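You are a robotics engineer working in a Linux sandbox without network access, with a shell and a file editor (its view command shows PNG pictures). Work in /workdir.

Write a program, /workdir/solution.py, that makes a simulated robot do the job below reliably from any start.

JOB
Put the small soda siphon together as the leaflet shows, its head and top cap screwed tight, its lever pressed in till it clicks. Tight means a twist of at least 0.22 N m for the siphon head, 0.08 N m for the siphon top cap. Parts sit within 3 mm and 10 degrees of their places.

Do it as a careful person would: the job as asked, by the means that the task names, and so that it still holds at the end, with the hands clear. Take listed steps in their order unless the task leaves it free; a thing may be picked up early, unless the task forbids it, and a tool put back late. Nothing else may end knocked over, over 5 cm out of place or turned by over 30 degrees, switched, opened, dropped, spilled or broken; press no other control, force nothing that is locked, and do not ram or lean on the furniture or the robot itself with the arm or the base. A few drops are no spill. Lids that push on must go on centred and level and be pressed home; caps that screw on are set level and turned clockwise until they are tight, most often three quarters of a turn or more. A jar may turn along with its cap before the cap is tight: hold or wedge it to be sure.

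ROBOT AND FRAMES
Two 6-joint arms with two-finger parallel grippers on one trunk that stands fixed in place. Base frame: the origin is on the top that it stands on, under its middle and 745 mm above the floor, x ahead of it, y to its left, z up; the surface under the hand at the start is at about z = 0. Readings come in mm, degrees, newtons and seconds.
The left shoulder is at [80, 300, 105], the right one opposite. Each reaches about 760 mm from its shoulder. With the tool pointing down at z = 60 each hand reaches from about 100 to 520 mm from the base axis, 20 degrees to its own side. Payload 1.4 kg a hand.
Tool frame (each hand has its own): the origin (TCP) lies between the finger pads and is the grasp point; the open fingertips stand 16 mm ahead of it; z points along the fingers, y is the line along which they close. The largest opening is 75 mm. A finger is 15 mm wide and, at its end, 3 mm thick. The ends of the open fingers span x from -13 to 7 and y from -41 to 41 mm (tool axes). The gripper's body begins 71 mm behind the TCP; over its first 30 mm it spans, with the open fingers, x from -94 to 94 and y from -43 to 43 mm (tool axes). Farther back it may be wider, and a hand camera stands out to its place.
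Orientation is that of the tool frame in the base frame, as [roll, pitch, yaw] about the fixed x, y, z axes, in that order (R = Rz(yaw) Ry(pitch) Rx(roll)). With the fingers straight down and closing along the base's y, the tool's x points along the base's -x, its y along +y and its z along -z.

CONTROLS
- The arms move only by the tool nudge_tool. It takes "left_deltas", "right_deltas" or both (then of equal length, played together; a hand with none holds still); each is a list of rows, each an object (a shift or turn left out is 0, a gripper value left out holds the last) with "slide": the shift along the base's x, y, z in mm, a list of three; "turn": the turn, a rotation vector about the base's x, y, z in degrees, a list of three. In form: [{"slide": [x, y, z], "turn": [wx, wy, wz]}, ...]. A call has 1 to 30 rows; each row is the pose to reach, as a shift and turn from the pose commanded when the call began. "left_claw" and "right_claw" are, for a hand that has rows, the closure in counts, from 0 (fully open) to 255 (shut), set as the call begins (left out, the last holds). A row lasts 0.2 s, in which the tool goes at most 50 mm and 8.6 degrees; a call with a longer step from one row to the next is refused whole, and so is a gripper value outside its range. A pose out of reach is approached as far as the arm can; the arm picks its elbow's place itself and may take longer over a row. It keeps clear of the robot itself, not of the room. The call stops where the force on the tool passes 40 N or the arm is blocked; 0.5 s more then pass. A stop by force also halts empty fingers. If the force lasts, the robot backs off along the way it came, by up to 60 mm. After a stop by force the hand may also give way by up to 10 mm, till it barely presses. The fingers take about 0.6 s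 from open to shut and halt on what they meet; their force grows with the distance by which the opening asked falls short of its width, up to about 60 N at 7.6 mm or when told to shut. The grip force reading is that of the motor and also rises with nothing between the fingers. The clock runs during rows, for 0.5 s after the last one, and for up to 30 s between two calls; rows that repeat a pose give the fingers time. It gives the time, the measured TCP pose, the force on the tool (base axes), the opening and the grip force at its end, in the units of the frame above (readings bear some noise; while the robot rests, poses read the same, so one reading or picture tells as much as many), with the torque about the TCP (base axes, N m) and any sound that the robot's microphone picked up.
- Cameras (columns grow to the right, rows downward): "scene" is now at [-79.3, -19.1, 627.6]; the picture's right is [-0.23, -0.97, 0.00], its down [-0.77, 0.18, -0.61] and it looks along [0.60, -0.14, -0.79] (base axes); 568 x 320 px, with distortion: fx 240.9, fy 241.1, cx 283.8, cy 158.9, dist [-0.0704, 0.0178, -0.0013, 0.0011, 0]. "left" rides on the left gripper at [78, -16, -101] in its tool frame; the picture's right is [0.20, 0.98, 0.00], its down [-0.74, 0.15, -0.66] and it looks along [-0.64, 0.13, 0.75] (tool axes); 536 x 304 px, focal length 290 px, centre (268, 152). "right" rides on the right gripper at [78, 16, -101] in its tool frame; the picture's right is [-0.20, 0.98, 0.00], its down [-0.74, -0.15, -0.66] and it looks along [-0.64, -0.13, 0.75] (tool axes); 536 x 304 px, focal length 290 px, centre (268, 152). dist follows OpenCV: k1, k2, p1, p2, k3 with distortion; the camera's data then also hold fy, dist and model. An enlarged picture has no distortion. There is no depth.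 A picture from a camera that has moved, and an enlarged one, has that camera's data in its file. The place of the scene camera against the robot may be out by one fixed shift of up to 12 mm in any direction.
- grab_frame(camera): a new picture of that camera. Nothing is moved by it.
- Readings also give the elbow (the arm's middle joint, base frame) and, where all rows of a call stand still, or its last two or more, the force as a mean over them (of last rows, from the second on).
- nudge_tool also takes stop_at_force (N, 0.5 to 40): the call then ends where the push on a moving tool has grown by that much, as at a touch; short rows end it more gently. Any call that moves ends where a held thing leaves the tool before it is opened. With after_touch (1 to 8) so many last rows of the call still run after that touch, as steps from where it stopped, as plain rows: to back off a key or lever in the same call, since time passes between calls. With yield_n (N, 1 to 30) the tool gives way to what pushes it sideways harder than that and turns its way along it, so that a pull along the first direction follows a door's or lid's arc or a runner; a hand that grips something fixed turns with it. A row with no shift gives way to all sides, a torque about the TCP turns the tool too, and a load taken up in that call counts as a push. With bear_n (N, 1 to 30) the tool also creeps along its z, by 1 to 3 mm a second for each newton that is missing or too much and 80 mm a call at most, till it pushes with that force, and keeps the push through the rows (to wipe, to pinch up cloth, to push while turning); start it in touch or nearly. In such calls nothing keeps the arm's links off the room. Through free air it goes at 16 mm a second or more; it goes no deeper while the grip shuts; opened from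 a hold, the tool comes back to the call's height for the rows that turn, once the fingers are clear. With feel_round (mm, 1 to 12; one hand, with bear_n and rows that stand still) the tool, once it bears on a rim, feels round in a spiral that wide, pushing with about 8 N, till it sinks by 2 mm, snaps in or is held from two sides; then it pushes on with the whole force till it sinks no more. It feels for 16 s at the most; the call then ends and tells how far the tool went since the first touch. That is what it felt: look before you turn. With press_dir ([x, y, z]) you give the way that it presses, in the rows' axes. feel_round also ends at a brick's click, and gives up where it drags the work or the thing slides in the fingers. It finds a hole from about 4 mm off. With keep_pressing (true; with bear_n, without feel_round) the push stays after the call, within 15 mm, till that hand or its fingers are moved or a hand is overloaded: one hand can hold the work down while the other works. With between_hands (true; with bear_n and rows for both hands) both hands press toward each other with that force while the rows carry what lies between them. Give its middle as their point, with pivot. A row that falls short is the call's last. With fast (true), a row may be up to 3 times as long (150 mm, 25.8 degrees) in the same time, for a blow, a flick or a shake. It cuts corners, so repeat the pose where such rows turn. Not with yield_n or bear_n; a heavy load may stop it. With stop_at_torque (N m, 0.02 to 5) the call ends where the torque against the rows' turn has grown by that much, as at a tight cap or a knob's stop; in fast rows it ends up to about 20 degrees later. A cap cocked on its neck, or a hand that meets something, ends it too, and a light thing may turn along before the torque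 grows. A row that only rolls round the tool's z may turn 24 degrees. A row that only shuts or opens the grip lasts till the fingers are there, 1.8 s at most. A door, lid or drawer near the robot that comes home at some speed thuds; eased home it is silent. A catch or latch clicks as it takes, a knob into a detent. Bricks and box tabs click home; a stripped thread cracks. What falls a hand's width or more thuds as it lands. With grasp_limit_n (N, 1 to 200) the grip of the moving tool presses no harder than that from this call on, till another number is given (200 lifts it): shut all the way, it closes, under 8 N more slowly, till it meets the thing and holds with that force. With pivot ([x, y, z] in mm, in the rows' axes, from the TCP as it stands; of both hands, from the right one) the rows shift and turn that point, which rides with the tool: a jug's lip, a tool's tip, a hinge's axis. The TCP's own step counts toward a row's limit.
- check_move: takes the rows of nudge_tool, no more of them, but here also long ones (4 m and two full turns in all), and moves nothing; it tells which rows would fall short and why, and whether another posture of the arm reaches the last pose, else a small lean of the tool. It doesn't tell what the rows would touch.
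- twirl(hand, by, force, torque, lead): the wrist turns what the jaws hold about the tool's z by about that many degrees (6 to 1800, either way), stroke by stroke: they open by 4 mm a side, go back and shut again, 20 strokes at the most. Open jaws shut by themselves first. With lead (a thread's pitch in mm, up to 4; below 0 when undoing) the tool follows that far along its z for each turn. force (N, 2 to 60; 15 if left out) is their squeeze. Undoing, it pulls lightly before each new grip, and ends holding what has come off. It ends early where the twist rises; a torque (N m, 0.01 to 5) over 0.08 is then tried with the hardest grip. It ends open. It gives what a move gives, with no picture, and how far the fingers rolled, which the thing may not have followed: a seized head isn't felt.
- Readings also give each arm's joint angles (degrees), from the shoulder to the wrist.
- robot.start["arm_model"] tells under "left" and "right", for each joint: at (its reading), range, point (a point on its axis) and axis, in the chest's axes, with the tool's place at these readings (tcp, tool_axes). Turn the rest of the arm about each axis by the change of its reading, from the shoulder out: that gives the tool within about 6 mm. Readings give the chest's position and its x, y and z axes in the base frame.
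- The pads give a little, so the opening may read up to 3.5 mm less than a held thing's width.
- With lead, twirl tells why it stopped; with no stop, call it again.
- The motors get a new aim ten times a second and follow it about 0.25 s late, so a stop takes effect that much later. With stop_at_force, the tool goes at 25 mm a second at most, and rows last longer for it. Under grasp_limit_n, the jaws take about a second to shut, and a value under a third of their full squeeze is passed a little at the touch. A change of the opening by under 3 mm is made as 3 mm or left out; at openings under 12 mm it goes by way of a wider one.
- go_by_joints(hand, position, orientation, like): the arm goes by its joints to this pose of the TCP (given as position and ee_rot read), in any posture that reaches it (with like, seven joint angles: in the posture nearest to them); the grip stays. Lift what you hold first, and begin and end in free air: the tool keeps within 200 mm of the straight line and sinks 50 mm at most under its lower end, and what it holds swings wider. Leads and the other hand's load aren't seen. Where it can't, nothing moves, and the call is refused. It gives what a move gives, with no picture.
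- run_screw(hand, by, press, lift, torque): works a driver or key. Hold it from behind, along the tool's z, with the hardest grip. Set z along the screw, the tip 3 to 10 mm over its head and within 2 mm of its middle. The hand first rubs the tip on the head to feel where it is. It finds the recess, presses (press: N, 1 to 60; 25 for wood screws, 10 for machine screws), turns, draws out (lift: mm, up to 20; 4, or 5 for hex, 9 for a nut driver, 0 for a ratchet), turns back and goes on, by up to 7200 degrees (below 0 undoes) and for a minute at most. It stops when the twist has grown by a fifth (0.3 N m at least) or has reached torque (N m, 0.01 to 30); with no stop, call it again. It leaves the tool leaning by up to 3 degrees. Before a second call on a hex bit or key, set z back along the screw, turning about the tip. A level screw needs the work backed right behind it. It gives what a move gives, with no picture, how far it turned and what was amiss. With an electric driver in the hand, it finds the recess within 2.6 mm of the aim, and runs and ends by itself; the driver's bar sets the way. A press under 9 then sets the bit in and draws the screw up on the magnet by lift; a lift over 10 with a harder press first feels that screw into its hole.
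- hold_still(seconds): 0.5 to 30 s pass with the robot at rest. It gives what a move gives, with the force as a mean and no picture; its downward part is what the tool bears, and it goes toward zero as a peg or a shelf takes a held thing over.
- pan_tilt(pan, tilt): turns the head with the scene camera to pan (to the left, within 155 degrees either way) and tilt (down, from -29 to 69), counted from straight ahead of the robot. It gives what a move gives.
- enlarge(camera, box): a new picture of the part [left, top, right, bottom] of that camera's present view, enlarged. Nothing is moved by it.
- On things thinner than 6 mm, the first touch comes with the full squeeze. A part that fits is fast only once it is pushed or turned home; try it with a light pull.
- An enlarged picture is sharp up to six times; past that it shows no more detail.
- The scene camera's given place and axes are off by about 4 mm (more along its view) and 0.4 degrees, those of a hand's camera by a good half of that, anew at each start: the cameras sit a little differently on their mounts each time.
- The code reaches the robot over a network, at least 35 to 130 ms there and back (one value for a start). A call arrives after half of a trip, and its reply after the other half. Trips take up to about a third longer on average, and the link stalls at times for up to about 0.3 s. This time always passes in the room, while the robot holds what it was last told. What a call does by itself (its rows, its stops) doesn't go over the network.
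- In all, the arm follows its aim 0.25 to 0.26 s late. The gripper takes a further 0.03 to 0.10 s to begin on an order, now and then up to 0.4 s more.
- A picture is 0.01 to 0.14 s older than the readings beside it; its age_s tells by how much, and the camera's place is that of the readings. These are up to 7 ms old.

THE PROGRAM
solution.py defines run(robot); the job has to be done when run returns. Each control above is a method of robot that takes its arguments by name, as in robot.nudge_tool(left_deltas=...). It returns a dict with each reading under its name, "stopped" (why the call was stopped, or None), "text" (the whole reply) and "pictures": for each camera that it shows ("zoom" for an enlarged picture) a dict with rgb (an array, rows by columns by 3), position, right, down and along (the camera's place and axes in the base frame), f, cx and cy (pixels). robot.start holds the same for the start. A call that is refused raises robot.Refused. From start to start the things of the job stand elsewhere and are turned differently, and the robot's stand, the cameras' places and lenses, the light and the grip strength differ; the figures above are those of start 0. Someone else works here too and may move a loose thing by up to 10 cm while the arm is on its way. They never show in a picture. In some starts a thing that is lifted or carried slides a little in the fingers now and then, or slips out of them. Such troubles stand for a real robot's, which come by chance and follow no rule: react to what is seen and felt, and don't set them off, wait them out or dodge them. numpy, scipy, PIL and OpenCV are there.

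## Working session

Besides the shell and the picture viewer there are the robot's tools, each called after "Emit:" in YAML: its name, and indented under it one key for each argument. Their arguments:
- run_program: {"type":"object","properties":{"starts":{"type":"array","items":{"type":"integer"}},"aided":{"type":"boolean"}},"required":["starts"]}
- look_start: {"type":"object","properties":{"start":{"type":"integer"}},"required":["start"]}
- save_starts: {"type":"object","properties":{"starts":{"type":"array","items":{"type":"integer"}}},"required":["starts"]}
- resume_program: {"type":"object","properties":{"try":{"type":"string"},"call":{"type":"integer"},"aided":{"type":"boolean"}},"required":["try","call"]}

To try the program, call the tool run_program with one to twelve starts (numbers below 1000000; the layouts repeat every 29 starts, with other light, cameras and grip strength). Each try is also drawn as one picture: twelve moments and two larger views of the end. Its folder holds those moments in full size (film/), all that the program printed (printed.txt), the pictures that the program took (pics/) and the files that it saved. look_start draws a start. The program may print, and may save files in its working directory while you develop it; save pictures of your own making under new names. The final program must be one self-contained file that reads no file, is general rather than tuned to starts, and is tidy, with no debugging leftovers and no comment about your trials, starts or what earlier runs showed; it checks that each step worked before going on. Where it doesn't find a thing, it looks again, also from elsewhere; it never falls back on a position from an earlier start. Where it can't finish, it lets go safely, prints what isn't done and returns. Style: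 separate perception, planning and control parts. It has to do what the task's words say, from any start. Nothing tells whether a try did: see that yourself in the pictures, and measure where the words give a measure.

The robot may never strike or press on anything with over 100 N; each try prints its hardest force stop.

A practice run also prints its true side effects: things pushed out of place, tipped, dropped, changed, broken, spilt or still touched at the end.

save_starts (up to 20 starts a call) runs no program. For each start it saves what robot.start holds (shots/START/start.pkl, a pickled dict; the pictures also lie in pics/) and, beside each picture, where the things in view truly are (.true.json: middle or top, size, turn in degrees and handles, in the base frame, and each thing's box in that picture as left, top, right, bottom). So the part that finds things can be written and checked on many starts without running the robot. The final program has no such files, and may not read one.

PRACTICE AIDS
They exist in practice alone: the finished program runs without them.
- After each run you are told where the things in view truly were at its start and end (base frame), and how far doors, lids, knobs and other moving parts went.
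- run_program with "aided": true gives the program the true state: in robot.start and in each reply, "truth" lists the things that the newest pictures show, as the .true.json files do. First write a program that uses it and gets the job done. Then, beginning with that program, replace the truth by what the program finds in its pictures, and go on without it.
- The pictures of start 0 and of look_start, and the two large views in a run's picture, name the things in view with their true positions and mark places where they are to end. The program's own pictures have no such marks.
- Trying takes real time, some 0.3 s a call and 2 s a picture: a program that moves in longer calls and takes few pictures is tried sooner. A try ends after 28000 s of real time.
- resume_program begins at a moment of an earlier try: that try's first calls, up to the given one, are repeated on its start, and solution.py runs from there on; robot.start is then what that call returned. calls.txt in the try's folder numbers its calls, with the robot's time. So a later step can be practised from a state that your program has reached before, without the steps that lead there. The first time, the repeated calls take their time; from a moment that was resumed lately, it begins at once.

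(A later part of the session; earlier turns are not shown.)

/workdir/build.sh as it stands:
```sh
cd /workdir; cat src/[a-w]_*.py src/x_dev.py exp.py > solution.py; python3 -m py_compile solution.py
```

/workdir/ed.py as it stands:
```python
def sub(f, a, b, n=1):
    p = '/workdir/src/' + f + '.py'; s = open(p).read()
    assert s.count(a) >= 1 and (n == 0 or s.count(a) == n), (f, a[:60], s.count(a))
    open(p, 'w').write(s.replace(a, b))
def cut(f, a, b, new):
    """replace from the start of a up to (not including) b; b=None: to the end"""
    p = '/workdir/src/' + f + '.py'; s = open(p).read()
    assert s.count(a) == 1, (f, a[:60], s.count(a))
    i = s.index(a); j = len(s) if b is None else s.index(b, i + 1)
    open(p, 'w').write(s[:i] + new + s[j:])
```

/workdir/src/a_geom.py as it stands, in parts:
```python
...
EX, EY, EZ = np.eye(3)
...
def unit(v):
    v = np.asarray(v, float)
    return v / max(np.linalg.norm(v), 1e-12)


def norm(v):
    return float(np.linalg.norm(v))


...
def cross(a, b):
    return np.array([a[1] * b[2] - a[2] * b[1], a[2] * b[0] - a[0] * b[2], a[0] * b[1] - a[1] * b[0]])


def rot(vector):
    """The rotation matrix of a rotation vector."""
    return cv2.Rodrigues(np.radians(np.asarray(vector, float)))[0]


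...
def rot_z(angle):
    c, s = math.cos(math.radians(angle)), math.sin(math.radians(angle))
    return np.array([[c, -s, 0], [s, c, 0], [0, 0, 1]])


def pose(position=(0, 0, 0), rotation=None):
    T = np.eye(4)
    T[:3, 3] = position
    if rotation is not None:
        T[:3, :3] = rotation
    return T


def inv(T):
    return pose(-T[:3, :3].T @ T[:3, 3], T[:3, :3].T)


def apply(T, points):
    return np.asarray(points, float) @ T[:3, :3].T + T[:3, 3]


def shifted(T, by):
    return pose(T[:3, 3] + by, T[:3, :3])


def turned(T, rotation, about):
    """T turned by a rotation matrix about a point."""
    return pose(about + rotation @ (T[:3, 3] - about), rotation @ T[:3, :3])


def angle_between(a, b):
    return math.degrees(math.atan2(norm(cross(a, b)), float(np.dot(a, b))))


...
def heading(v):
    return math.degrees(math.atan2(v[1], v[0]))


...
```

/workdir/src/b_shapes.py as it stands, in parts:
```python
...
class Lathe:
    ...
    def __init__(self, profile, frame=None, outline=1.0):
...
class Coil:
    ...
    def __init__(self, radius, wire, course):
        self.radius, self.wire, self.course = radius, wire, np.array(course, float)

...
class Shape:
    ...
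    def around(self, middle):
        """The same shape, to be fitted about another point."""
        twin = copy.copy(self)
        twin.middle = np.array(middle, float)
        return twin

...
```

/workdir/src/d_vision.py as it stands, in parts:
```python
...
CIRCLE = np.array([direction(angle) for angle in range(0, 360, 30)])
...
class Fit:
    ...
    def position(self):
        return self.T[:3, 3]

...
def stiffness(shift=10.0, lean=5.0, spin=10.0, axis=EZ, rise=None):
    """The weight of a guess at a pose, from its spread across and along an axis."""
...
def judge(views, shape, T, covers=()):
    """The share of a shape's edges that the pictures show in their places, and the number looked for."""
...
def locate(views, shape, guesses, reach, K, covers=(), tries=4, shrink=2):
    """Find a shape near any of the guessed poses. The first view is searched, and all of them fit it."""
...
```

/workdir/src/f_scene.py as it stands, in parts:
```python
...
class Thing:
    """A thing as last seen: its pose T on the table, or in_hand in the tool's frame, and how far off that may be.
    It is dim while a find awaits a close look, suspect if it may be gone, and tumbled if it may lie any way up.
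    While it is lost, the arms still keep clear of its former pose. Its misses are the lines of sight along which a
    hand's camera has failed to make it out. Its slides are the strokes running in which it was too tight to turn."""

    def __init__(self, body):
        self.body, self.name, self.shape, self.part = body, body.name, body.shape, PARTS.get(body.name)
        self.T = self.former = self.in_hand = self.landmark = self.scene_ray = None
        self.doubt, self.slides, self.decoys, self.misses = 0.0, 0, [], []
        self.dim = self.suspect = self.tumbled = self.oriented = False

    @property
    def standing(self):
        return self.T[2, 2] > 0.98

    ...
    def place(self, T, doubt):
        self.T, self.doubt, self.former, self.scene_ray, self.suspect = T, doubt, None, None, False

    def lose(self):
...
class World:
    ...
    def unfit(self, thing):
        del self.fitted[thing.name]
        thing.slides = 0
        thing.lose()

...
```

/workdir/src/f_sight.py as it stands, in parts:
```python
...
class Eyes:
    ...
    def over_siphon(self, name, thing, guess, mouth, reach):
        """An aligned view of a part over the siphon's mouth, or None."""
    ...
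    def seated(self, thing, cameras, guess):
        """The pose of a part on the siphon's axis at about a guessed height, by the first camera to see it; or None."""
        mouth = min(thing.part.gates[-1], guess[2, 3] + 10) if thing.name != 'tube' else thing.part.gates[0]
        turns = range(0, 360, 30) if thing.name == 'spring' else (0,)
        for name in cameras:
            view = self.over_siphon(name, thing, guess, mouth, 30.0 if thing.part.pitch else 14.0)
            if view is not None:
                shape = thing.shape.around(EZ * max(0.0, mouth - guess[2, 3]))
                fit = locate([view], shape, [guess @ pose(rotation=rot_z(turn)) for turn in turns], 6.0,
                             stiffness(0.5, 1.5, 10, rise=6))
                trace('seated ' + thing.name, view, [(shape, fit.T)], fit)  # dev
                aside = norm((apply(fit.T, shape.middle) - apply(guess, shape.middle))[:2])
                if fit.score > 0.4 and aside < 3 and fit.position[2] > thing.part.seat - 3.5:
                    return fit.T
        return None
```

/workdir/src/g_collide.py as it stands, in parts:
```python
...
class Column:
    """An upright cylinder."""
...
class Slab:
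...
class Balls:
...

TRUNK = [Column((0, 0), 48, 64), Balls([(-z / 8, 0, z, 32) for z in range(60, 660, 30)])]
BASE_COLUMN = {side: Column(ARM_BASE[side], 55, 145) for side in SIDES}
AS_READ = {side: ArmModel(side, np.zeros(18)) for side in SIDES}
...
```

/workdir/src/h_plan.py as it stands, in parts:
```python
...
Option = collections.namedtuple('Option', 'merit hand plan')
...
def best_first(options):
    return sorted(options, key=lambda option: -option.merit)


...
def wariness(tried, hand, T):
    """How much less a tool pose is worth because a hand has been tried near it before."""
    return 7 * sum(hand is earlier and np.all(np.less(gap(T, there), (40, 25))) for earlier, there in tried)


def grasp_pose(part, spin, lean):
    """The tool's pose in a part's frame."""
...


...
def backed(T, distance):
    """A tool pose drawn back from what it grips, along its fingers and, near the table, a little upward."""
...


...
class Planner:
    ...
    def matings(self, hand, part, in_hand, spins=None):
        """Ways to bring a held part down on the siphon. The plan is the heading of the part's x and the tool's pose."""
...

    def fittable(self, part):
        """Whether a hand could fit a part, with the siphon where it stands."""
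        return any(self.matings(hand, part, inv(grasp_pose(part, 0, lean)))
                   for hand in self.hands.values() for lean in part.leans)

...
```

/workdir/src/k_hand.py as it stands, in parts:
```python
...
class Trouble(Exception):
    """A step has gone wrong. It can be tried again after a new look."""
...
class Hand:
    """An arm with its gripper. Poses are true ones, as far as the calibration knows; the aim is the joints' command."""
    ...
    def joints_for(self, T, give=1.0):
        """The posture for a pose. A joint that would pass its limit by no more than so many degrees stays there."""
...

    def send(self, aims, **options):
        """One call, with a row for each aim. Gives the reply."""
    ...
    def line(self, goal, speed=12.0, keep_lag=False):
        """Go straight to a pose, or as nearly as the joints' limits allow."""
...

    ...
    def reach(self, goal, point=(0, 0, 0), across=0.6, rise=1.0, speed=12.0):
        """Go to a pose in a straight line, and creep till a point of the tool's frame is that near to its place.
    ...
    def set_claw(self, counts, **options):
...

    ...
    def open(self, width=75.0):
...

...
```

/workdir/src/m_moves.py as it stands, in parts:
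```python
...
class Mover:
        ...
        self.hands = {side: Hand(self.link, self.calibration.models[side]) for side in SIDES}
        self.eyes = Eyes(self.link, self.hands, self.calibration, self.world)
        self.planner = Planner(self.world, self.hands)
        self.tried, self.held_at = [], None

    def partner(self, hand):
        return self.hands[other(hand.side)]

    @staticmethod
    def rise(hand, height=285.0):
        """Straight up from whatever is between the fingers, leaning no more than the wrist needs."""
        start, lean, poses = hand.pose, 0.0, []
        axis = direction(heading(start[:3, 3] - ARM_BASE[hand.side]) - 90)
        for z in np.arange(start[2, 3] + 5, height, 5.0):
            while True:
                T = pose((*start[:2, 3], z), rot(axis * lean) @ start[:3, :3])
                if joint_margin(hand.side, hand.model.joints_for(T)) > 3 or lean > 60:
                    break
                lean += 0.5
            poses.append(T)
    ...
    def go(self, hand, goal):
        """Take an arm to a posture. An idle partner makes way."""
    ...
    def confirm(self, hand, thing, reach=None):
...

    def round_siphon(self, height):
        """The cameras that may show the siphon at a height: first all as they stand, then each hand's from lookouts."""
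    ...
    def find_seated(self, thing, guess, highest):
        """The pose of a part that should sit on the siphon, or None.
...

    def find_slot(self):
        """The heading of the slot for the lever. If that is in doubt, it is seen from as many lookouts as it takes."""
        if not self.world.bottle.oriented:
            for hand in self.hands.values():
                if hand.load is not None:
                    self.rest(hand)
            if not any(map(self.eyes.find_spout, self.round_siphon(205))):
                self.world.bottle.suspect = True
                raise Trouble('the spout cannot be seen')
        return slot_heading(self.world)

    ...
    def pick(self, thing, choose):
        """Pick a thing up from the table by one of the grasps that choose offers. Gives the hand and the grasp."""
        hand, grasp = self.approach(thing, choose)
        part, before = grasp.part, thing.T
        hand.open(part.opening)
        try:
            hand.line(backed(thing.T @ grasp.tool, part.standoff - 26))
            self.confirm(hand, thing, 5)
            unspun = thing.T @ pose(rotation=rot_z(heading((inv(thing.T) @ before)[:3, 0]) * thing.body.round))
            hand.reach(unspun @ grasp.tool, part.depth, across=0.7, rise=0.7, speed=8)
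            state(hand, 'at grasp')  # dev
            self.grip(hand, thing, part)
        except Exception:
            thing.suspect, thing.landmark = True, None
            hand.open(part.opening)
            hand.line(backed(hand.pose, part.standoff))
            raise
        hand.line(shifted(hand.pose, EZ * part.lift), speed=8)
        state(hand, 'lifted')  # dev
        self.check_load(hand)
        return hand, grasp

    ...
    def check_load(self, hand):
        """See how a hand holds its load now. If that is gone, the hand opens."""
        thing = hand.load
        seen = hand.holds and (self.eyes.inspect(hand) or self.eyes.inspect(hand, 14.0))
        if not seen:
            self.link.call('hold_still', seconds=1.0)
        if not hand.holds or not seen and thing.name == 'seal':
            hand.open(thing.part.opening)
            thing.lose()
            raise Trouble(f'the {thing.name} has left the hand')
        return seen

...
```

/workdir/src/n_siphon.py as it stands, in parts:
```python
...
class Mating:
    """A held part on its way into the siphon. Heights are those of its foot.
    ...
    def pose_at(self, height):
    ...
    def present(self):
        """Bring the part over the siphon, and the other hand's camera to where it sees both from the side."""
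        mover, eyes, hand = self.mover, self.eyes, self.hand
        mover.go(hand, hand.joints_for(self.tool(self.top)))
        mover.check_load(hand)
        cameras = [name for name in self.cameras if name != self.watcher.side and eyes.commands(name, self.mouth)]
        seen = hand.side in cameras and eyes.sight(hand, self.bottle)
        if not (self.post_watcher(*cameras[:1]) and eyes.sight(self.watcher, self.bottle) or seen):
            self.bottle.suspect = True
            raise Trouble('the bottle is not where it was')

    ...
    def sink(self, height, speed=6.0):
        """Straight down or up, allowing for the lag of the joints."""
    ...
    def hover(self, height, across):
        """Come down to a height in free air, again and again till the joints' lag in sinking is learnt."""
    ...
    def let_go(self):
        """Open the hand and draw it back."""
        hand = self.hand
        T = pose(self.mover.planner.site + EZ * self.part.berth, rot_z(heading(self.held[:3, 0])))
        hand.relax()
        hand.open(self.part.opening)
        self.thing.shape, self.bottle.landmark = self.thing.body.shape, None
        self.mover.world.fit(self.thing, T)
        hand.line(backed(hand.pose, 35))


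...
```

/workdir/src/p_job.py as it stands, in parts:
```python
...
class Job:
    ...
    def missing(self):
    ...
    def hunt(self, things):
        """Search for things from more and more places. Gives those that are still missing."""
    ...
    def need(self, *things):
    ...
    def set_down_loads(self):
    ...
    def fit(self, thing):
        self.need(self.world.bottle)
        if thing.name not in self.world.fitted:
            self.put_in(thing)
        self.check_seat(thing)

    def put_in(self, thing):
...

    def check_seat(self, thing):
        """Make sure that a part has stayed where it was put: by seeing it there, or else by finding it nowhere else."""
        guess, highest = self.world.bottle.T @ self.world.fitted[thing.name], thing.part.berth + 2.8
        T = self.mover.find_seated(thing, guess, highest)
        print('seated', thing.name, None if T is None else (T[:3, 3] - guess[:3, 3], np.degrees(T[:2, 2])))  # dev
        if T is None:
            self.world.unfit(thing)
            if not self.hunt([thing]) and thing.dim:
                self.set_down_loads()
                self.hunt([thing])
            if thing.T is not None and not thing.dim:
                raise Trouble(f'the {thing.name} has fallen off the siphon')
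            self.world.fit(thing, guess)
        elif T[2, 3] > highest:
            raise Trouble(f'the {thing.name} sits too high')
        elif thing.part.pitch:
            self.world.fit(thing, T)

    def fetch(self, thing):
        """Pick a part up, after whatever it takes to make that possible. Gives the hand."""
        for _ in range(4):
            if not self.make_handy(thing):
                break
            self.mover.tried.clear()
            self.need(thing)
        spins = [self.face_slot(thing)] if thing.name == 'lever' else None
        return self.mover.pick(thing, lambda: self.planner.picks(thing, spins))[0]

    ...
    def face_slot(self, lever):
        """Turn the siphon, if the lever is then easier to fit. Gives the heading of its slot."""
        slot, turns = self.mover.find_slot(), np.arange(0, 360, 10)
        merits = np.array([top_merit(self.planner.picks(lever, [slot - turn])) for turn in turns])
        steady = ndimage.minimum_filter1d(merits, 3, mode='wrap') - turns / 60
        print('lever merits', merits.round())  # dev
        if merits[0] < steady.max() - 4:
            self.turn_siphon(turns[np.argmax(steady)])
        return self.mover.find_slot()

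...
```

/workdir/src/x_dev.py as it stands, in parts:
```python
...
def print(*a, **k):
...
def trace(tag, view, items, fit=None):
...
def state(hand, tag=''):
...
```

```bash
cd /workdir; cp -r src bak/src_094; cat > e1.py <<'E'
from ed import *
sub('g_collide', """TRUNK = [Column((0, 0), 48, 64), Balls([(-z / 8, 0, z, 32) for z in range(60, 660, 30)])]
""", """TRUNK = [Column((0, 0), 48, 64), Balls([(-z / 8, 0, z, 32) for z in range(60, 660, 30)]),
         Slab((-210, 0, 400), (110, 90, 300))]
""")
# what is known of a thing
cut('f_scene', '    """A thing as last seen:', "    def __init__(self, body):\n        self.body, self.name, self.shape, self.part", '''    """A thing as last seen: its pose T on the table, or in_hand in the tool's frame, and how far off that may be.
    It is dim while a find awaits a close look, suspect if it may be gone, and tumbled if it may lie any way up.
    While it is lost, the arms still keep clear of its former pose. Its misses are the lines of sight along which a
    hand's camera has failed to make it out. Its slides are the strokes running in which it was too tight to turn.
    Its goal is the pose on the siphon that it has been brought over, till it is let go there or is on the table."""

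''')
sub('f_scene', "self.T = self.former = self.in_hand = self.landmark = self.scene_ray = None", "self.T = self.former = self.in_hand = self.goal = self.landmark = self.scene_ray = None")
sub('f_scene', "        self.T, self.doubt, self.former, self.scene_ray, self.suspect = T, doubt, None, None, False\n",
 "        self.T, self.doubt, self.suspect = T, doubt, False\n        self.former = self.goal = self.scene_ray = None\n")
# seeing a part that sits askew
sub('f_sight', """                if fit.score > 0.4 and aside < 3 and fit.position[2] > thing.part.seat - 3.5:
                    return fit.T
        return None
""", '''                if fit.score > 0.4 and aside < 3 and fit.position[2] > thing.part.seat - 3.5:
                    return fit.T
        return None

    def perched(self, thing, cameras, guess):
        """The pose of a part that may sit askew on the siphon, by the first two cameras to agree on it; or None."""
        mouth = thing.part.gates[0 if thing.name == 'tube' else -1]
        shape, K, earlier = thing.shape.around(EZ * max(0.0, mouth - guess[2, 3])), stiffness(5, 8, 8), []
        tilts = [np.zeros(3)] + [tilt * way for tilt in (10, 20) for way in CIRCLE]
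        guesses = [turned(shifted(guess, 4 * EZ), rot(tilt), apply(guess, shape.middle)) for tilt in tilts]
        for view in filter(None, (self.over_siphon(name, thing, guess, mouth, 24.0) for name in cameras)):
            for first, T in earlier:
                sight, second_sight = (unit(apply(T, shape.middle) - one.eye) for one in (first, view))
                if norm(cross(sight, second_sight)) > 0.5:
                    fit = locate([view, first], shape, [shifted(T, step * sight) for step in range(-8, 9, 2)], 1.0, K)
                    trace('perched both', view, [(shape, fit.T)], fit)  # dev
                    print('   scores', [round(judge([one], shape, fit.T)[0], 2) for one in (first, view)])  # dev
                    if min(judge([one], shape, fit.T)[0] for one in (first, view)) > 0.42:
                        return fit.T
            fit = locate([view], shape, guesses, 10.0, K, tries=8)
            trace('perched ' + thing.name, view, [(shape, fit.T)], fit)  # dev
            if fit.score > 0.42:
                earlier.append((view, fit.T))
        return None
''')
sub('h_plan', "    def fittable(self, part):\n", '''    def retrievals(self, part, T):
        """Ways to grip a part that sits badly on the siphon, by its most level width. The plan is the tool's pose."""
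        found, spins = [], [heading(T[:3, 0])] if part.name == 'lever' else None
        for hand, lean, way in itertools.product(self.hands.values(), part.leans, (0, 180) if spins else (0,)):
            in_hand = inv(grasp_pose(part, way, lean))
            for merit, _, (_, tool) in self.matings(hand, part, in_hand, spins):
                tool = shifted(tool, apply(T, part.grip) - apply(tool @ in_hand, part.grip))
                found.append(Option(merit - 80 * abs(T[:3, 2] @ tool[:3, 1]), hand, tool))
        return best_first(found)

    def fittable(self, part):
''')
sub('m_moves', "    def find_slot(self):\n", '''    def find_perched(self, thing, guess):
        """The pose of a part that may sit askew on the siphon, seen from as many lookouts as it takes; or None."""
        cameras = itertools.chain.from_iterable(self.round_siphon(max(guess[2, 3], 170) + 5))
        return self.eyes.perched(thing, cameras, guess)

    def find_slot(self):
''')
sub('m_moves', """    @staticmethod
    def grip(hand, thing, part):
        in_hand = inv(hand.pose) @ thing.T
""", '''    def take_back(self, thing, T):
        """Lift a part off the siphon, on which it sits badly at a pose."""
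        part, bottle = thing.part, self.world.bottle
        ways = best_first(way._replace(merit=way.merit - wariness(self.tried, way.hand, way.plan))
                          for way in self.planner.retrievals(part, T))
        if not ways:
            raise Trouble(f'there is no way to take the {thing.name} off the siphon')
        _, hand, tool = ways[0]
        print('take back', hand.side, ways[0].merit, T[:3, 3] - self.planner.site, np.degrees(T[:2, 2]))  # dev
        self.tried.append((hand, tool))
        perch, tool = inv(bottle.T) @ T, inv(bottle.T) @ tool
        self.world.fitted[thing.name] = perch
        hand.open(part.opening)
        self.go(hand, hand.joints_for(backed(bottle.T @ tool, 35)))
        self.confirm(hand, bottle)
        self.world.unfit(thing)
        try:
            hand.reach(bottle.T @ tool, part.depth, across=0.7, rise=0.7, speed=8)
            state(hand, 'at grasp')  # dev
            self.grip(hand, thing, part, bottle.T @ perch)
        except Exception:
            hand.open(part.opening)
            hand.line(backed(hand.pose, 35))
            raise
        finally:
            bottle.landmark, bottle.oriented, bottle.doubt = None, False, 6.0
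        hand.line(shifted(hand.pose, EZ * (part.gates[0] + 14 - T[2, 3])), speed=6)
        state(hand, 'lifted')  # dev

    @staticmethod
    def grip(hand, thing, part, T):
        """Shut the fingers on a thing that is at a pose."""
        in_hand = inv(hand.pose) @ T
''')
sub('m_moves', "            self.grip(hand, thing, part)\n", "            self.grip(hand, thing, part, thing.T)\n")
sub('m_moves', """        if not hand.holds or not seen and thing.name == 'seal':
""", """        between = seen and norm(apply(thing.in_hand, thing.part.grip) - thing.part.depth) < 10
        if not hand.holds or thing.name == 'seal' and not between:
""")
sub('m_moves', '''        """See how a hand holds its load now. If that is gone, the hand opens."""
''', '''        """See how a hand holds its load now. If that is gone, the hand opens. The soft seal can be seen, not felt."""
''')
# mating
sub('n_siphon', """        mover.go(hand, hand.joints_for(self.tool(self.top)))
""", """        mover.go(hand, hand.joints_for(self.tool(self.top)))
        self.thing.goal = self.pose_at(self.part.berth)
""")
sub('n_siphon', "        self.thing.shape, self.bottle.landmark = self.thing.body.shape, None\n", "        self.thing.shape, self.thing.goal, self.bottle.landmark = self.thing.body.shape, None, None\n")
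# job
sub('p_job', """        self.need(self.world.bottle)
        if thing.name not in self.world.fitted:
            self.put_in(thing)
""", """        \"\"\"Put a part in its place. One that has slipped from the hand over the siphon is first looked for there.\"\"\"
        self.need(self.world.bottle)
        if thing.goal is not None and thing in self.missing():
            self.world.fit(thing, thing.goal)
        if thing.name not in self.world.fitted:
            self.put_in(thing)
""")
cut('p_job', "    def check_seat(self, thing):", "    def fetch(self, thing):", '''    def check_seat(self, thing):
        """Make sure that a part has stayed where it was put: by seeing it there, or else by finding it nowhere else.
        If it sits high or askew, or is a lever that has not been pressed, it is taken off again."""
        part, T = thing.part, self.world.bottle.T @ self.world.fitted[thing.name]
        guess, highest = pose(self.planner.site + EZ * min(T[2, 3], part.berth), rot_z(heading(T[:3, 0]))), part.berth + 2.8
        unpressed = thing.name == 'lever' and thing.goal is not None
        T = self.mover.find_seated(thing, guess, highest)
        print('seated', thing.name, None if T is None else (T[:3, 3] - guess[:3, 3], np.degrees(T[:2, 2])))  # dev
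        if T is None or T[2, 3] > highest or unpressed:
            perch = self.mover.find_perched(thing, guess)
            T = T if perch is None else perch
        if T is None:
            self.world.unfit(thing)
            if not self.hunt([thing]) and thing.dim:
                self.set_down_loads()
                self.hunt([thing])
            if thing.T is not None and not thing.dim:
                raise Trouble(f'the {thing.name} has fallen off the siphon')
        elif T[2, 3] > highest or angle_between(T[:3, 2], EZ) > 10 or unpressed:
            self.set_down_loads()
            thing.goal = guess
            self.mover.take_back(thing, T)
            raise Trouble(f'the {thing.name} did not sit right')
        self.world.fit(thing, T if part.pitch and T is not None else guess)

''')
sub('p_job', """        guess, highest = pose(self.planner.site + EZ * min(T[2, 3], part.berth), rot_z(heading(T[:3, 0]))), part.berth + 2.8
        unpressed = thing.name == 'lever' and thing.goal is not None
""", """        guess = pose(self.planner.site + EZ * min(T[2, 3], part.berth), rot_z(heading(T[:3, 0])))
        highest, unpressed = part.berth + 2.8, thing.name == 'lever' and thing.goal is not None
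""")
E
python3 e1.py
cat >> src/x_dev.py <<'E'
Thing.goal = None; Thing.slides = 0; Hand.friction = 9.0
SLIP = {}
_gate = Mating.pass_gate
def _slipping(self, gate, below):
    if SLIP.get(self.part.name):
        dx, dy, dz = SLIP[self.part.name].pop(0); hand = self.hand
        self.offset = np.array([dx, dy, 0.0]); self.hover(max(gate + dz, gate + 2), 0.8)
        if dz < 2: self.sink(gate + dz)
        print('SLIPPING', self.part.name, self.foot); claw = hand.claw
        hand.set_claw(max(0, round(255 * (1 - (hand.opening + 9) / 75)))); hand.send([hand.aim] * 2)
        self.sink(gate + dz + 14)
        hand.set_claw(claw); hand.send([hand.aim] * 3)
        raise Trouble('slipped on purpose: ' + self.part.name)
    return _gate(self, gate, below)
Mating.pass_gate = _slipping
E
sh build.sh; awk 'length>120 && !/# dev$/' src/[a-w]_*.py; grep -n "def rot\b" -A6 src/a_geom.py; grep -n "def around" -A12 src/b_shapes.py; sed -n 1,88p src/c_parts.py
```

```text
49:def rot(vector):
50-    """The rotation matrix of a rotation vector."""
51-    return cv2.Rodrigues(np.radians(np.asarray(vector, float)))[0]
52-
53-
54-def rotvec(matrix):
55-    return Rotation.from_matrix(matrix[:3, :3]).as_rotvec(degrees=True)
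140:    def around(self, middle):
141-        """The same shape, to be fitted about another point."""
142-        twin = copy.copy(self)
143-        twin.middle = np.array(middle, float)
144-        return twin
145-
146-    def hides(self, points, eye):
147-        ray = eye - points
148-        ray /= np.linalg.norm(ray, axis=1)[:, None]
149-        return self.inside(points[:, None] + self.RAY[None, :, None] * ray[:, None]).any(1)
150-
151-    def edges(self, eye, step):
152-        """Points, tangents and weights of the edges that the eye sees."""


# =====================================================================================
# The parts. Each has its origin at its foot and z upward, as it sits in the siphon
# =====================================================================================

def _lathed(middle, profile):
    return Shape([Lathe(profile)], (0, 0, middle))


def _spout(*body):
    """The parts of the head that are not round: the spout and, opposite it, the slot for the lever."""
    course = [(14, 0, 25.5), (41.25, 0, 28.6), (46.25, 0, 26.7), (55.05, 0, 12.1)]
    spout = [rod(a, b, 4.65, end) for a, b, end in zip(course, course[1:], (0, 0, 1))]
    lines = [[(-12.6, -3.1, 46), (-12.6, 3.1, 46)]]
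    for y in (-3.1, 3.1):
        lines += [[(-12.6, y, 46), (-12.6, y, 59)], [(-12.6, y, 59), (-8, y, 59)]]
    return Shape(list(body) + spout, (0, 0, 35), box(-20, -4, -3.1, 3.1, 46, 70) if body else None, lines)


def _lever():
    ring = Lathe([(3.1, 0, 0), (7, 0, 1), (7, 5, 1), (3.7, 5, 0.5), (3.1, 4.4, 1)])
    ends = [[(x, -6.7, 0.1), (x, 6.7, 0.1), (x, 6.7, top), (x, -6.7, top)] for x, top in ((20.7, 9.1), (58.8, 13.4))]
    return Shape([ring, box(6, 21, -2.45, 2.45, 0, 5), Block(*ends, 0.6)], (22, 0, 4))


_HUB = Lathe([(0, 25, 0), (15.3, 25, 0), (15.3, 1.2, 1), (16.3, 0, 0.6), (20, 0, 1), (20, 30, 1), (13, 33, 0.7),
              (13, 59, 1), (8.7, 59, 0.8), (8, 58, 0.4), (8, 34, 0), (0, 34, 0)])
SHAPES = {
    'bottle': _lathed(178, [(0, 0, 0), (31, 0, 0.3), (33, 3, 0), (33, 121, 0), (28.8, 137, 0), (14.1, 156.6, 0),
                            (14.1, 172, 0), (14.9, 172, 1), (14.9, 183.5, 0.7), (14.3, 185, 0.5), (9.3, 185, 0.4),
                            (9, 160, 0), (0, 160, 0)]),
    'seal': _lathed(8, [(4.5, 0, 0), (8.5, 0, 1), (8.5, 6, 0), (14, 6, 1), (14, 11, 1), (5.6, 11, 0.7), (4.5, 10, 1)]),
    'tube': _lathed(168, [(0, 0, 0), (2.8, 0, 1), (4, 4, 0), (4, 165, 0), (10.8, 165, 1), (10.8, 168, 1),
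                          (6, 168, 0.5), (6, 175, 0.5), (5, 176, 0.5), (0, 176, 0)]),
    'head': _spout(_HUB),
    'hub': Shape([_HUB], (0, 0, 35)),
    'spout': Group([(_spout(), np.eye(4))], [(_spout(_HUB), np.eye(4))], (0, 0, 35)),
    'plunger': _lathed(15, [(0, 0, 0), (6.8, 0, 1), (6.8, 3, 0), (7, 3, 1), (7, 12.2, 1), (2.55, 12.2, 0.5),
                            (2.55, 37.1, 0.5), (1.7, 38, 0.5), (0, 38, 0)]),
    'lever': _lever(),
    'spring': Shape([Coil(5.3, 0.75, [(0, 0.75), (0.75, 1.05), (5.2, 13.95), (5.95, 14.25)])], (0, 0, 7.5)),
    'spring hull': _lathed(7.5, [(0, 0, 0), (6, 0, 0), (6, 15, 0), (0, 15, 0)]),
    'cap': _lathed(14, [(0, 0, 0), (17, 0, 1), (17, 23.2, 1), (12, 25.7, 0), (6, 27.4, 0), (0, 28, 0)]),
    'stand': _lathed(25, [(0, 0, 0), (40, 0, 1), (40, 10, 0.5), (38, 12, 0.5), (21, 12, 0.5), (21, 50, 1),
                          (5, 50, 0.5)]),
}


def finger_shape(opening, edges=False):
    """Both fingers in the tool's frame: as a cover for what lies behind, or with the edges that their camera sees."""
    solids, lines = [], []
    for s in (-1, 1):
        def at(x, out, z):
            return x, s * (opening / 2 + out), z

        def section(back, z, inner, outer):
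            return [at(back, inner, z), at(6.3, inner, z), at(6.3, outer, z), at(back, outer, z)]
        if edges:
            outer = [at(5.85, 2.75, 14.3), at(5.85, 7.5, -12.2), at(5.9, 25.1, -54.3), at(5.9, 25.1, -62.2)]
            lines += list(zip(outer, outer[1:]))
            if opening > 40:
                lines += [(at(5.85, -0.4, 14.3), at(-7.7, 0, 14.3)), (at(-7.7, 0, 14.3), at(-42, 1.65, -25.7))]
        else:
            middle = section(-31, -12, 0.5, 8.2)
            solids += [Block(section(-7.7, 15, -0.4, 3.2), middle, 0), Block(middle, section(-75, -62, 2.5, 29), 0)]
    return Shape(solids or [box(0, 1, 0, 1, -200, -199, 0)], (0, 0, -5), lines=lines)


def _stack(radius, low, high, step=None):
    heights = np.linspace(low, high, max(2, int((high - low) / (step or 0.8 * radius)) + 2))
    return [(0, 0, z, radius) for z in heights]


def _wreath(radius, size, z, count=8):
    return [(*(radius - size) * direction(360 * k / count)[:2], z, size) for k in range(count)]


def _rest(height, tilt=0.0, roll=0.0):
    return pose((0, 0, height), rot_y(tilt) @ rot_z(roll))


class Body:
    """How a thing looks and lies: the balls that cover it, its tint against the table, its area in view and its
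    resting poses. The first of these are the usual ones; from the awkward last ones it cannot be picked for fitting."""

    def __init__(self, name, balls, tint, area, rests, centre, usual=1, awkward=0):
        self.name, self.shape, self.balls = name, SHAPES[name], np.array(balls, float)
```

```bash
cd /workdir && cat exp.py && cat build.sh final.sh && ls src bak && wc -l src/*
```

```text
cd /workdir; cat src/[a-w]_*.py src/x_dev.py exp.py > solution.py; python3 -m py_compile solution.py
cd /workdir && cat src/[a-w]_*.py | grep -v '  # dev$' > solution.py && python3 -c "import ast;ast.parse(open('solution.py').read())"
bak:
final_077.py
final_084.py
final_086.py
src_023
src_052
src_053
src_060
src_061
src_070
src_072
src_076
src_077
src_083
src_084
src_086
src_091
src_092
src_094
src_ctx3
src_ctx4a

src:
a_geom.py
b_shapes.py
c_parts.py
d_vision.py
e_calib.py
f_scene.py
f_sight.py
f_survey.py
g_collide.py
h_plan.py
k_hand.py
m_moves.py
n_siphon.py
p_job.py
x_dev.py
   209 src/a_geom.py
   193 src/b_shapes.py
   169 src/c_parts.py
   283 src/d_vision.py
   116 src/e_calib.py
   174 src/f_scene.py
   274 src/f_sight.py
   183 src/f_survey.py
   210 src/g_collide.py
   463 src/h_plan.py
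   258 src/k_hand.py
   328 src/m_moves.py
   260 src/n_siphon.py
   337 src/p_job.py
   102 src/x_dev.py
  3559 total
```

```bash
cd /workdir && diff -ru bak/src_094 src | head -500
```

```text
diff -ru bak/src_094/f_scene.py src/f_scene.py
--- bak/src_094/f_scene.py	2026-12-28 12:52:02.810984006 +0000
+++ src/f_scene.py	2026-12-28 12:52:02.878606844 +0000
@@ -70,11 +70,12 @@
     """A thing as last seen: its pose T on the table, or in_hand in the tool's frame, and how far off that may be.
     It is dim while a find awaits a close look, suspect if it may be gone, and tumbled if it may lie any way up.
     While it is lost, the arms still keep clear of its former pose. Its misses are the lines of sight along which a
-    hand's camera has failed to make it out. Its slides are the strokes running in which it was too tight to turn."""
+    hand's camera has failed to make it out. Its slides are the strokes running in which it was too tight to turn.
+    Its goal is the pose on the siphon that it has been brought over, till it is let go there or is on the table."""
 
     def __init__(self, body):
         self.body, self.name, self.shape, self.part = body, body.name, body.shape, PARTS.get(body.name)
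-        self.T = self.former = self.in_hand = self.landmark = self.scene_ray = None
+        self.T = self.former = self.in_hand = self.goal = self.landmark = self.scene_ray = None
         self.doubt, self.slides, self.decoys, self.misses = 0.0, 0, [], []
         self.dim = self.suspect = self.tumbled = self.oriented = False
 
@@ -87,7 +88,8 @@
         return apply(self.T, self.body.centre)
 
     def place(self, T, doubt):
-        self.T, self.doubt, self.former, self.scene_ray, self.suspect = T, doubt, None, None, False
+        self.T, self.doubt, self.suspect = T, doubt, False
+        self.former = self.goal = self.scene_ray = None
 
     def lose(self):
         if self.dim and self.T is not None:
diff -ru bak/src_094/f_sight.py src/f_sight.py
--- bak/src_094/f_sight.py	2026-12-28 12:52:02.811152186 +0000
+++ src/f_sight.py	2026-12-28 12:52:02.879784565 +0000
@@ -251,3 +251,24 @@
                 if fit.score > 0.4 and aside < 3 and fit.position[2] > thing.part.seat - 3.5:
                     return fit.T
         return None
+
+    def perched(self, thing, cameras, guess):
+        """The pose of a part that may sit askew on the siphon, by the first two cameras to agree on it; or None."""
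+        mouth = thing.part.gates[0 if thing.name == 'tube' else -1]
+        shape, K, earlier = thing.shape.around(EZ * max(0.0, mouth - guess[2, 3])), stiffness(5, 8, 8), []
+        tilts = [np.zeros(3)] + [tilt * way for tilt in (10, 20) for way in CIRCLE]
+        guesses = [turned(shifted(guess, 4 * EZ), rot(tilt), apply(guess, shape.middle)) for tilt in tilts]
+        for view in filter(None, (self.over_siphon(name, thing, guess, mouth, 24.0) for name in cameras)):
+            for first, T in earlier:
+                sight, second_sight = (unit(apply(T, shape.middle) - one.eye) for one in (first, view))
+                if norm(cross(sight, second_sight)) > 0.5:
+                    fit = locate([view, first], shape, [shifted(T, step * sight) for step in range(-8, 9, 2)], 1.0, K)
+                    trace('perched both', view, [(shape, fit.T)], fit)  # dev
+                    print('   scores', [round(judge([one], shape, fit.T)[0], 2) for one in (first, view)])  # dev
+                    if min(judge([one], shape, fit.T)[0] for one in (first, view)) > 0.42:
+                        return fit.T
+            fit = locate([view], shape, guesses, 10.0, K, tries=8)
+            trace('perched ' + thing.name, view, [(shape, fit.T)], fit)  # dev
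+            if fit.score > 0.42:
+                earlier.append((view, fit.T))
+        return None
diff -ru bak/src_094/g_collide.py src/g_collide.py
--- bak/src_094/g_collide.py	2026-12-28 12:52:02.810611606 +0000
+++ src/g_collide.py	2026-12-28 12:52:02.873704421 +0000
@@ -102,7 +102,8 @@
         return np.any((beside < self.radii ** 2) & (along > self.radii) & (along < lengths - self.radii), 1)
 
 
-TRUNK = [Column((0, 0), 48, 64), Balls([(-z / 8, 0, z, 32) for z in range(60, 660, 30)])]
+TRUNK = [Column((0, 0), 48, 64), Balls([(-z / 8, 0, z, 32) for z in range(60, 660, 30)]),
+         Slab((-210, 0, 400), (110, 90, 300))]
 BASE_COLUMN = {side: Column(ARM_BASE[side], 55, 145) for side in SIDES}
 AS_READ = {side: ArmModel(side, np.zeros(18)) for side in SIDES}
 BASE_BLOCK = {side: Slab(ARM_BASE[side] * (1, 1, 0), (29, 104, 60)) for side in SIDES}
diff -ru bak/src_094/h_plan.py src/h_plan.py
--- bak/src_094/h_plan.py	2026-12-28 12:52:02.810307745 +0000
+++ src/h_plan.py	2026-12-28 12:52:02.880535076 +0000
@@ -178,6 +178,16 @@
                 found.append(Option(min(margin, 15) + min(gaps.min(), 20) / 2 - aside / 30, hand, (spin, tool)))
         return list(itertools.dropwhile(lambda option: not self.posts(hand, part, option.plan[1]), best_first(found)))
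 
+    def retrievals(self, part, T):
+        """Ways to grip a part that sits badly on the siphon, by its most level width. The plan is the tool's pose."""
+        found, spins = [], [heading(T[:3, 0])] if part.name == 'lever' else None
+        for hand, lean, way in itertools.product(self.hands.values(), part.leans, (0, 180) if spins else (0,)):
+            in_hand = inv(grasp_pose(part, way, lean))
+            for merit, _, (_, tool) in self.matings(hand, part, in_hand, spins):
+                tool = shifted(tool, apply(T, part.grip) - apply(tool @ in_hand, part.grip))
+                found.append(Option(merit - 80 * abs(T[:3, 2] @ tool[:3, 1]), hand, tool))
+        return best_first(found)
+
     def fittable(self, part):
         """Whether a hand could fit a part, with the siphon where it stands."""
         return any(self.matings(hand, part, inv(grasp_pose(part, 0, lean)))
diff -ru bak/src_094/m_moves.py src/m_moves.py
--- bak/src_094/m_moves.py	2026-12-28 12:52:02.811229446 +0000
+++ src/m_moves.py	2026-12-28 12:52:02.888056321 +0000
@@ -89,6 +89,11 @@
             found = found if T is None else T
         return found
 
+    def find_perched(self, thing, guess):
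+        """The pose of a part that may sit askew on the siphon, seen from as many lookouts as it takes; or None."""
+        cameras = itertools.chain.from_iterable(self.round_siphon(max(guess[2, 3], 170) + 5))
+        return self.eyes.perched(thing, cameras, guess)
+
     def find_slot(self):
         """The heading of the slot for the lever. If that is in doubt, it is seen from as many lookouts as it takes."""
         if not self.world.bottle.oriented:
@@ -157,7 +162,7 @@
             unspun = thing.T @ pose(rotation=rot_z(heading((inv(thing.T) @ before)[:3, 0]) * thing.body.round))
             hand.reach(unspun @ grasp.tool, part.depth, across=0.7, rise=0.7, speed=8)
             state(hand, 'at grasp')  # dev
-            self.grip(hand, thing, part)
+            self.grip(hand, thing, part, thing.T)
         except Exception:
             thing.suspect, thing.landmark = True, None
             hand.open(part.opening)
@@ -168,9 +173,39 @@
         self.check_load(hand)
         return hand, grasp
 
+    def take_back(self, thing, T):
+        """Lift a part off the siphon, on which it sits badly at a pose."""
+        part, bottle = thing.part, self.world.bottle
+        ways = best_first(way._replace(merit=way.merit - wariness(self.tried, way.hand, way.plan))
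+                          for way in self.planner.retrievals(part, T))
+        if not ways:
+            raise Trouble(f'there is no way to take the {thing.name} off the siphon')
+        _, hand, tool = ways[0]
+        print('take back', hand.side, ways[0].merit, T[:3, 3] - self.planner.site, np.degrees(T[:2, 2]))  # dev
+        self.tried.append((hand, tool))
+        perch, tool = inv(bottle.T) @ T, inv(bottle.T) @ tool
+        self.world.fitted[thing.name] = perch
+        hand.open(part.opening)
+        self.go(hand, hand.joints_for(backed(bottle.T @ tool, 35)))
+        self.confirm(hand, bottle)
+        self.world.unfit(thing)
+        try:
+            hand.reach(bottle.T @ tool, part.depth, across=0.7, rise=0.7, speed=8)
+            state(hand, 'at grasp')  # dev
+            self.grip(hand, thing, part, bottle.T @ perch)
+        except Exception:
+            hand.open(part.opening)
+            hand.line(backed(hand.pose, 35))
+            raise
+        finally:
+            bottle.landmark, bottle.oriented, bottle.doubt = None, False, 6.0
+        hand.line(shifted(hand.pose, EZ * (part.gates[0] + 14 - T[2, 3])), speed=6)
+        state(hand, 'lifted')  # dev
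+
     @staticmethod
-    def grip(hand, thing, part):
-        in_hand = inv(hand.pose) @ thing.T
+    def grip(hand, thing, part, T):
+        """Shut the fingers on a thing that is at a pose."""
+        in_hand = inv(hand.pose) @ T
         if part.name == 'seal':
             hand.pinch(part.width - 3.5)
             in_hand = in_hand @ pose(rotation=rot_z(heading(in_hand[1, :3]) - 90))
@@ -184,12 +219,13 @@
         hand.exert(part.weight, apply(thing.in_hand, thing.body.centre))
 
     def check_load(self, hand):
-        """See how a hand holds its load now. If that is gone, the hand opens."""
+        """See how a hand holds its load now. If that is gone, the hand opens. The soft seal can be seen, not felt."""
         thing = hand.load
         seen = hand.holds and (self.eyes.inspect(hand) or self.eyes.inspect(hand, 14.0))
         if not seen:
             self.link.call('hold_still', seconds=1.0)
-        if not hand.holds or not seen and thing.name == 'seal':
+        between = seen and norm(apply(thing.in_hand, thing.part.grip) - thing.part.depth) < 10
+        if not hand.holds or thing.name == 'seal' and not between:
             hand.open(thing.part.opening)
             thing.lose()
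             raise Trouble(f'the {thing.name} has left the hand')
diff -ru bak/src_094/n_siphon.py src/n_siphon.py
--- bak/src_094/n_siphon.py	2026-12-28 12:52:02.811492906 +0000
+++ src/n_siphon.py	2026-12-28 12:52:02.889301332 +0000
@@ -40,6 +40,7 @@
         """Bring the part over the siphon, and the other hand's camera to where it sees both from the side."""
         mover, eyes, hand = self.mover, self.eyes, self.hand
         mover.go(hand, hand.joints_for(self.tool(self.top)))
+        self.thing.goal = self.pose_at(self.part.berth)
         mover.check_load(hand)
         cameras = [name for name in self.cameras if name != self.watcher.side and eyes.commands(name, self.mouth)]
         seen = hand.side in cameras and eyes.sight(hand, self.bottle)
@@ -168,7 +169,7 @@
         T = pose(self.mover.planner.site + EZ * self.part.berth, rot_z(heading(self.held[:3, 0])))
         hand.relax()
         hand.open(self.part.opening)
-        self.thing.shape, self.bottle.landmark = self.thing.body.shape, None
+        self.thing.shape, self.thing.goal, self.bottle.landmark = self.thing.body.shape, None, None
         self.mover.world.fit(self.thing, T)
         hand.line(backed(hand.pose, 35))
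 
diff -ru bak/src_094/p_job.py src/p_job.py
--- bak/src_094/p_job.py	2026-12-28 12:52:02.811575106 +0000
+++ src/p_job.py	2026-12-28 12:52:02.891440833 +0000
@@ -188,7 +188,10 @@
                 self.mover.lay_down(hand)
 
     def fit(self, thing):
+        """Put a part in its place. One that has slipped from the hand over the siphon is first looked for there."""
         self.need(self.world.bottle)
+        if thing.goal is not None and thing in self.missing():
+            self.world.fit(thing, thing.goal)
         if thing.name not in self.world.fitted:
             self.put_in(thing)
         self.check_seat(thing)
@@ -220,10 +223,16 @@
         mating.let_go()
 
     def check_seat(self, thing):
-        """Make sure that a part has stayed where it was put: by seeing it there, or else by finding it nowhere else."""
-        guess, highest = self.world.bottle.T @ self.world.fitted[thing.name], thing.part.berth + 2.8
+        """Make sure that a part has stayed where it was put: by seeing it there, or else by finding it nowhere else.
+        If it sits high or askew, or is a lever that has not been pressed, it is taken off again."""
+        part, T = thing.part, self.world.bottle.T @ self.world.fitted[thing.name]
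+        guess = pose(self.planner.site + EZ * min(T[2, 3], part.berth), rot_z(heading(T[:3, 0])))
+        highest, unpressed = part.berth + 2.8, thing.name == 'lever' and thing.goal is not None
         T = self.mover.find_seated(thing, guess, highest)
         print('seated', thing.name, None if T is None else (T[:3, 3] - guess[:3, 3], np.degrees(T[:2, 2])))  # dev
+        if T is None or T[2, 3] > highest or unpressed:
+            perch = self.mover.find_perched(thing, guess)
+            T = T if perch is None else perch
         if T is None:
             self.world.unfit(thing)
             if not self.hunt([thing]) and thing.dim:
@@ -231,11 +240,12 @@
                 self.hunt([thing])
             if thing.T is not None and not thing.dim:
                 raise Trouble(f'the {thing.name} has fallen off the siphon')
-            self.world.fit(thing, guess)
-        elif T[2, 3] > highest:
-            raise Trouble(f'the {thing.name} sits too high')
-        elif thing.part.pitch:
-            self.world.fit(thing, T)
+        elif T[2, 3] > highest or angle_between(T[:3, 2], EZ) > 10 or unpressed:
+            self.set_down_loads()
+            thing.goal = guess
+            self.mover.take_back(thing, T)
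+            raise Trouble(f'the {thing.name} did not sit right')
+        self.world.fit(thing, T if part.pitch and T is not None else guess)
 
     def fetch(self, thing):
         """Pick a part up, after whatever it takes to make that possible. Gives the hand."""
diff -ru bak/src_094/x_dev.py src/x_dev.py
--- bak/src_094/x_dev.py	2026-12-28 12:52:02.811647536 +0000
+++ src/x_dev.py	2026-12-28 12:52:02.898611609 +0000
@@ -85,3 +85,18 @@
     except Exception: print(traceback.format_exc()); builtins.print(traceback.format_exc()[-600:])
     builtins.print('\n'.join(l[:110] for l in open('out.txt').read().split('\n') if l.startswith(('Trouble', 'Not done', 'The siphon', '  STOPPED', 'no click', 'Traceback'))))
 RESUME = None
+Thing.goal = None; Thing.slides = 0; Hand.friction = 9.0
+SLIP = {}
+_gate = Mating.pass_gate
+def _slipping(self, gate, below):
+    if SLIP.get(self.part.name):
+        dx, dy, dz = SLIP[self.part.name].pop(0); hand = self.hand
+        self.offset = np.array([dx, dy, 0.0]); self.hover(max(gate + dz, gate + 2), 0.8)
+        if dz < 2: self.sink(gate + dz)
+        print('SLIPPING', self.part.name, self.foot); claw = hand.claw
+        hand.set_claw(max(0, round(255 * (1 - (hand.opening + 9) / 75)))); hand.send([hand.aim] * 2)
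+        self.sink(gate + dz + 14)
+        hand.set_claw(claw); hand.send([hand.aim] * 3)
+        raise Trouble('slipped on purpose: ' + self.part.name)
+    return _gate(self, gate, below)
+Mating.pass_gate = _slipping
```

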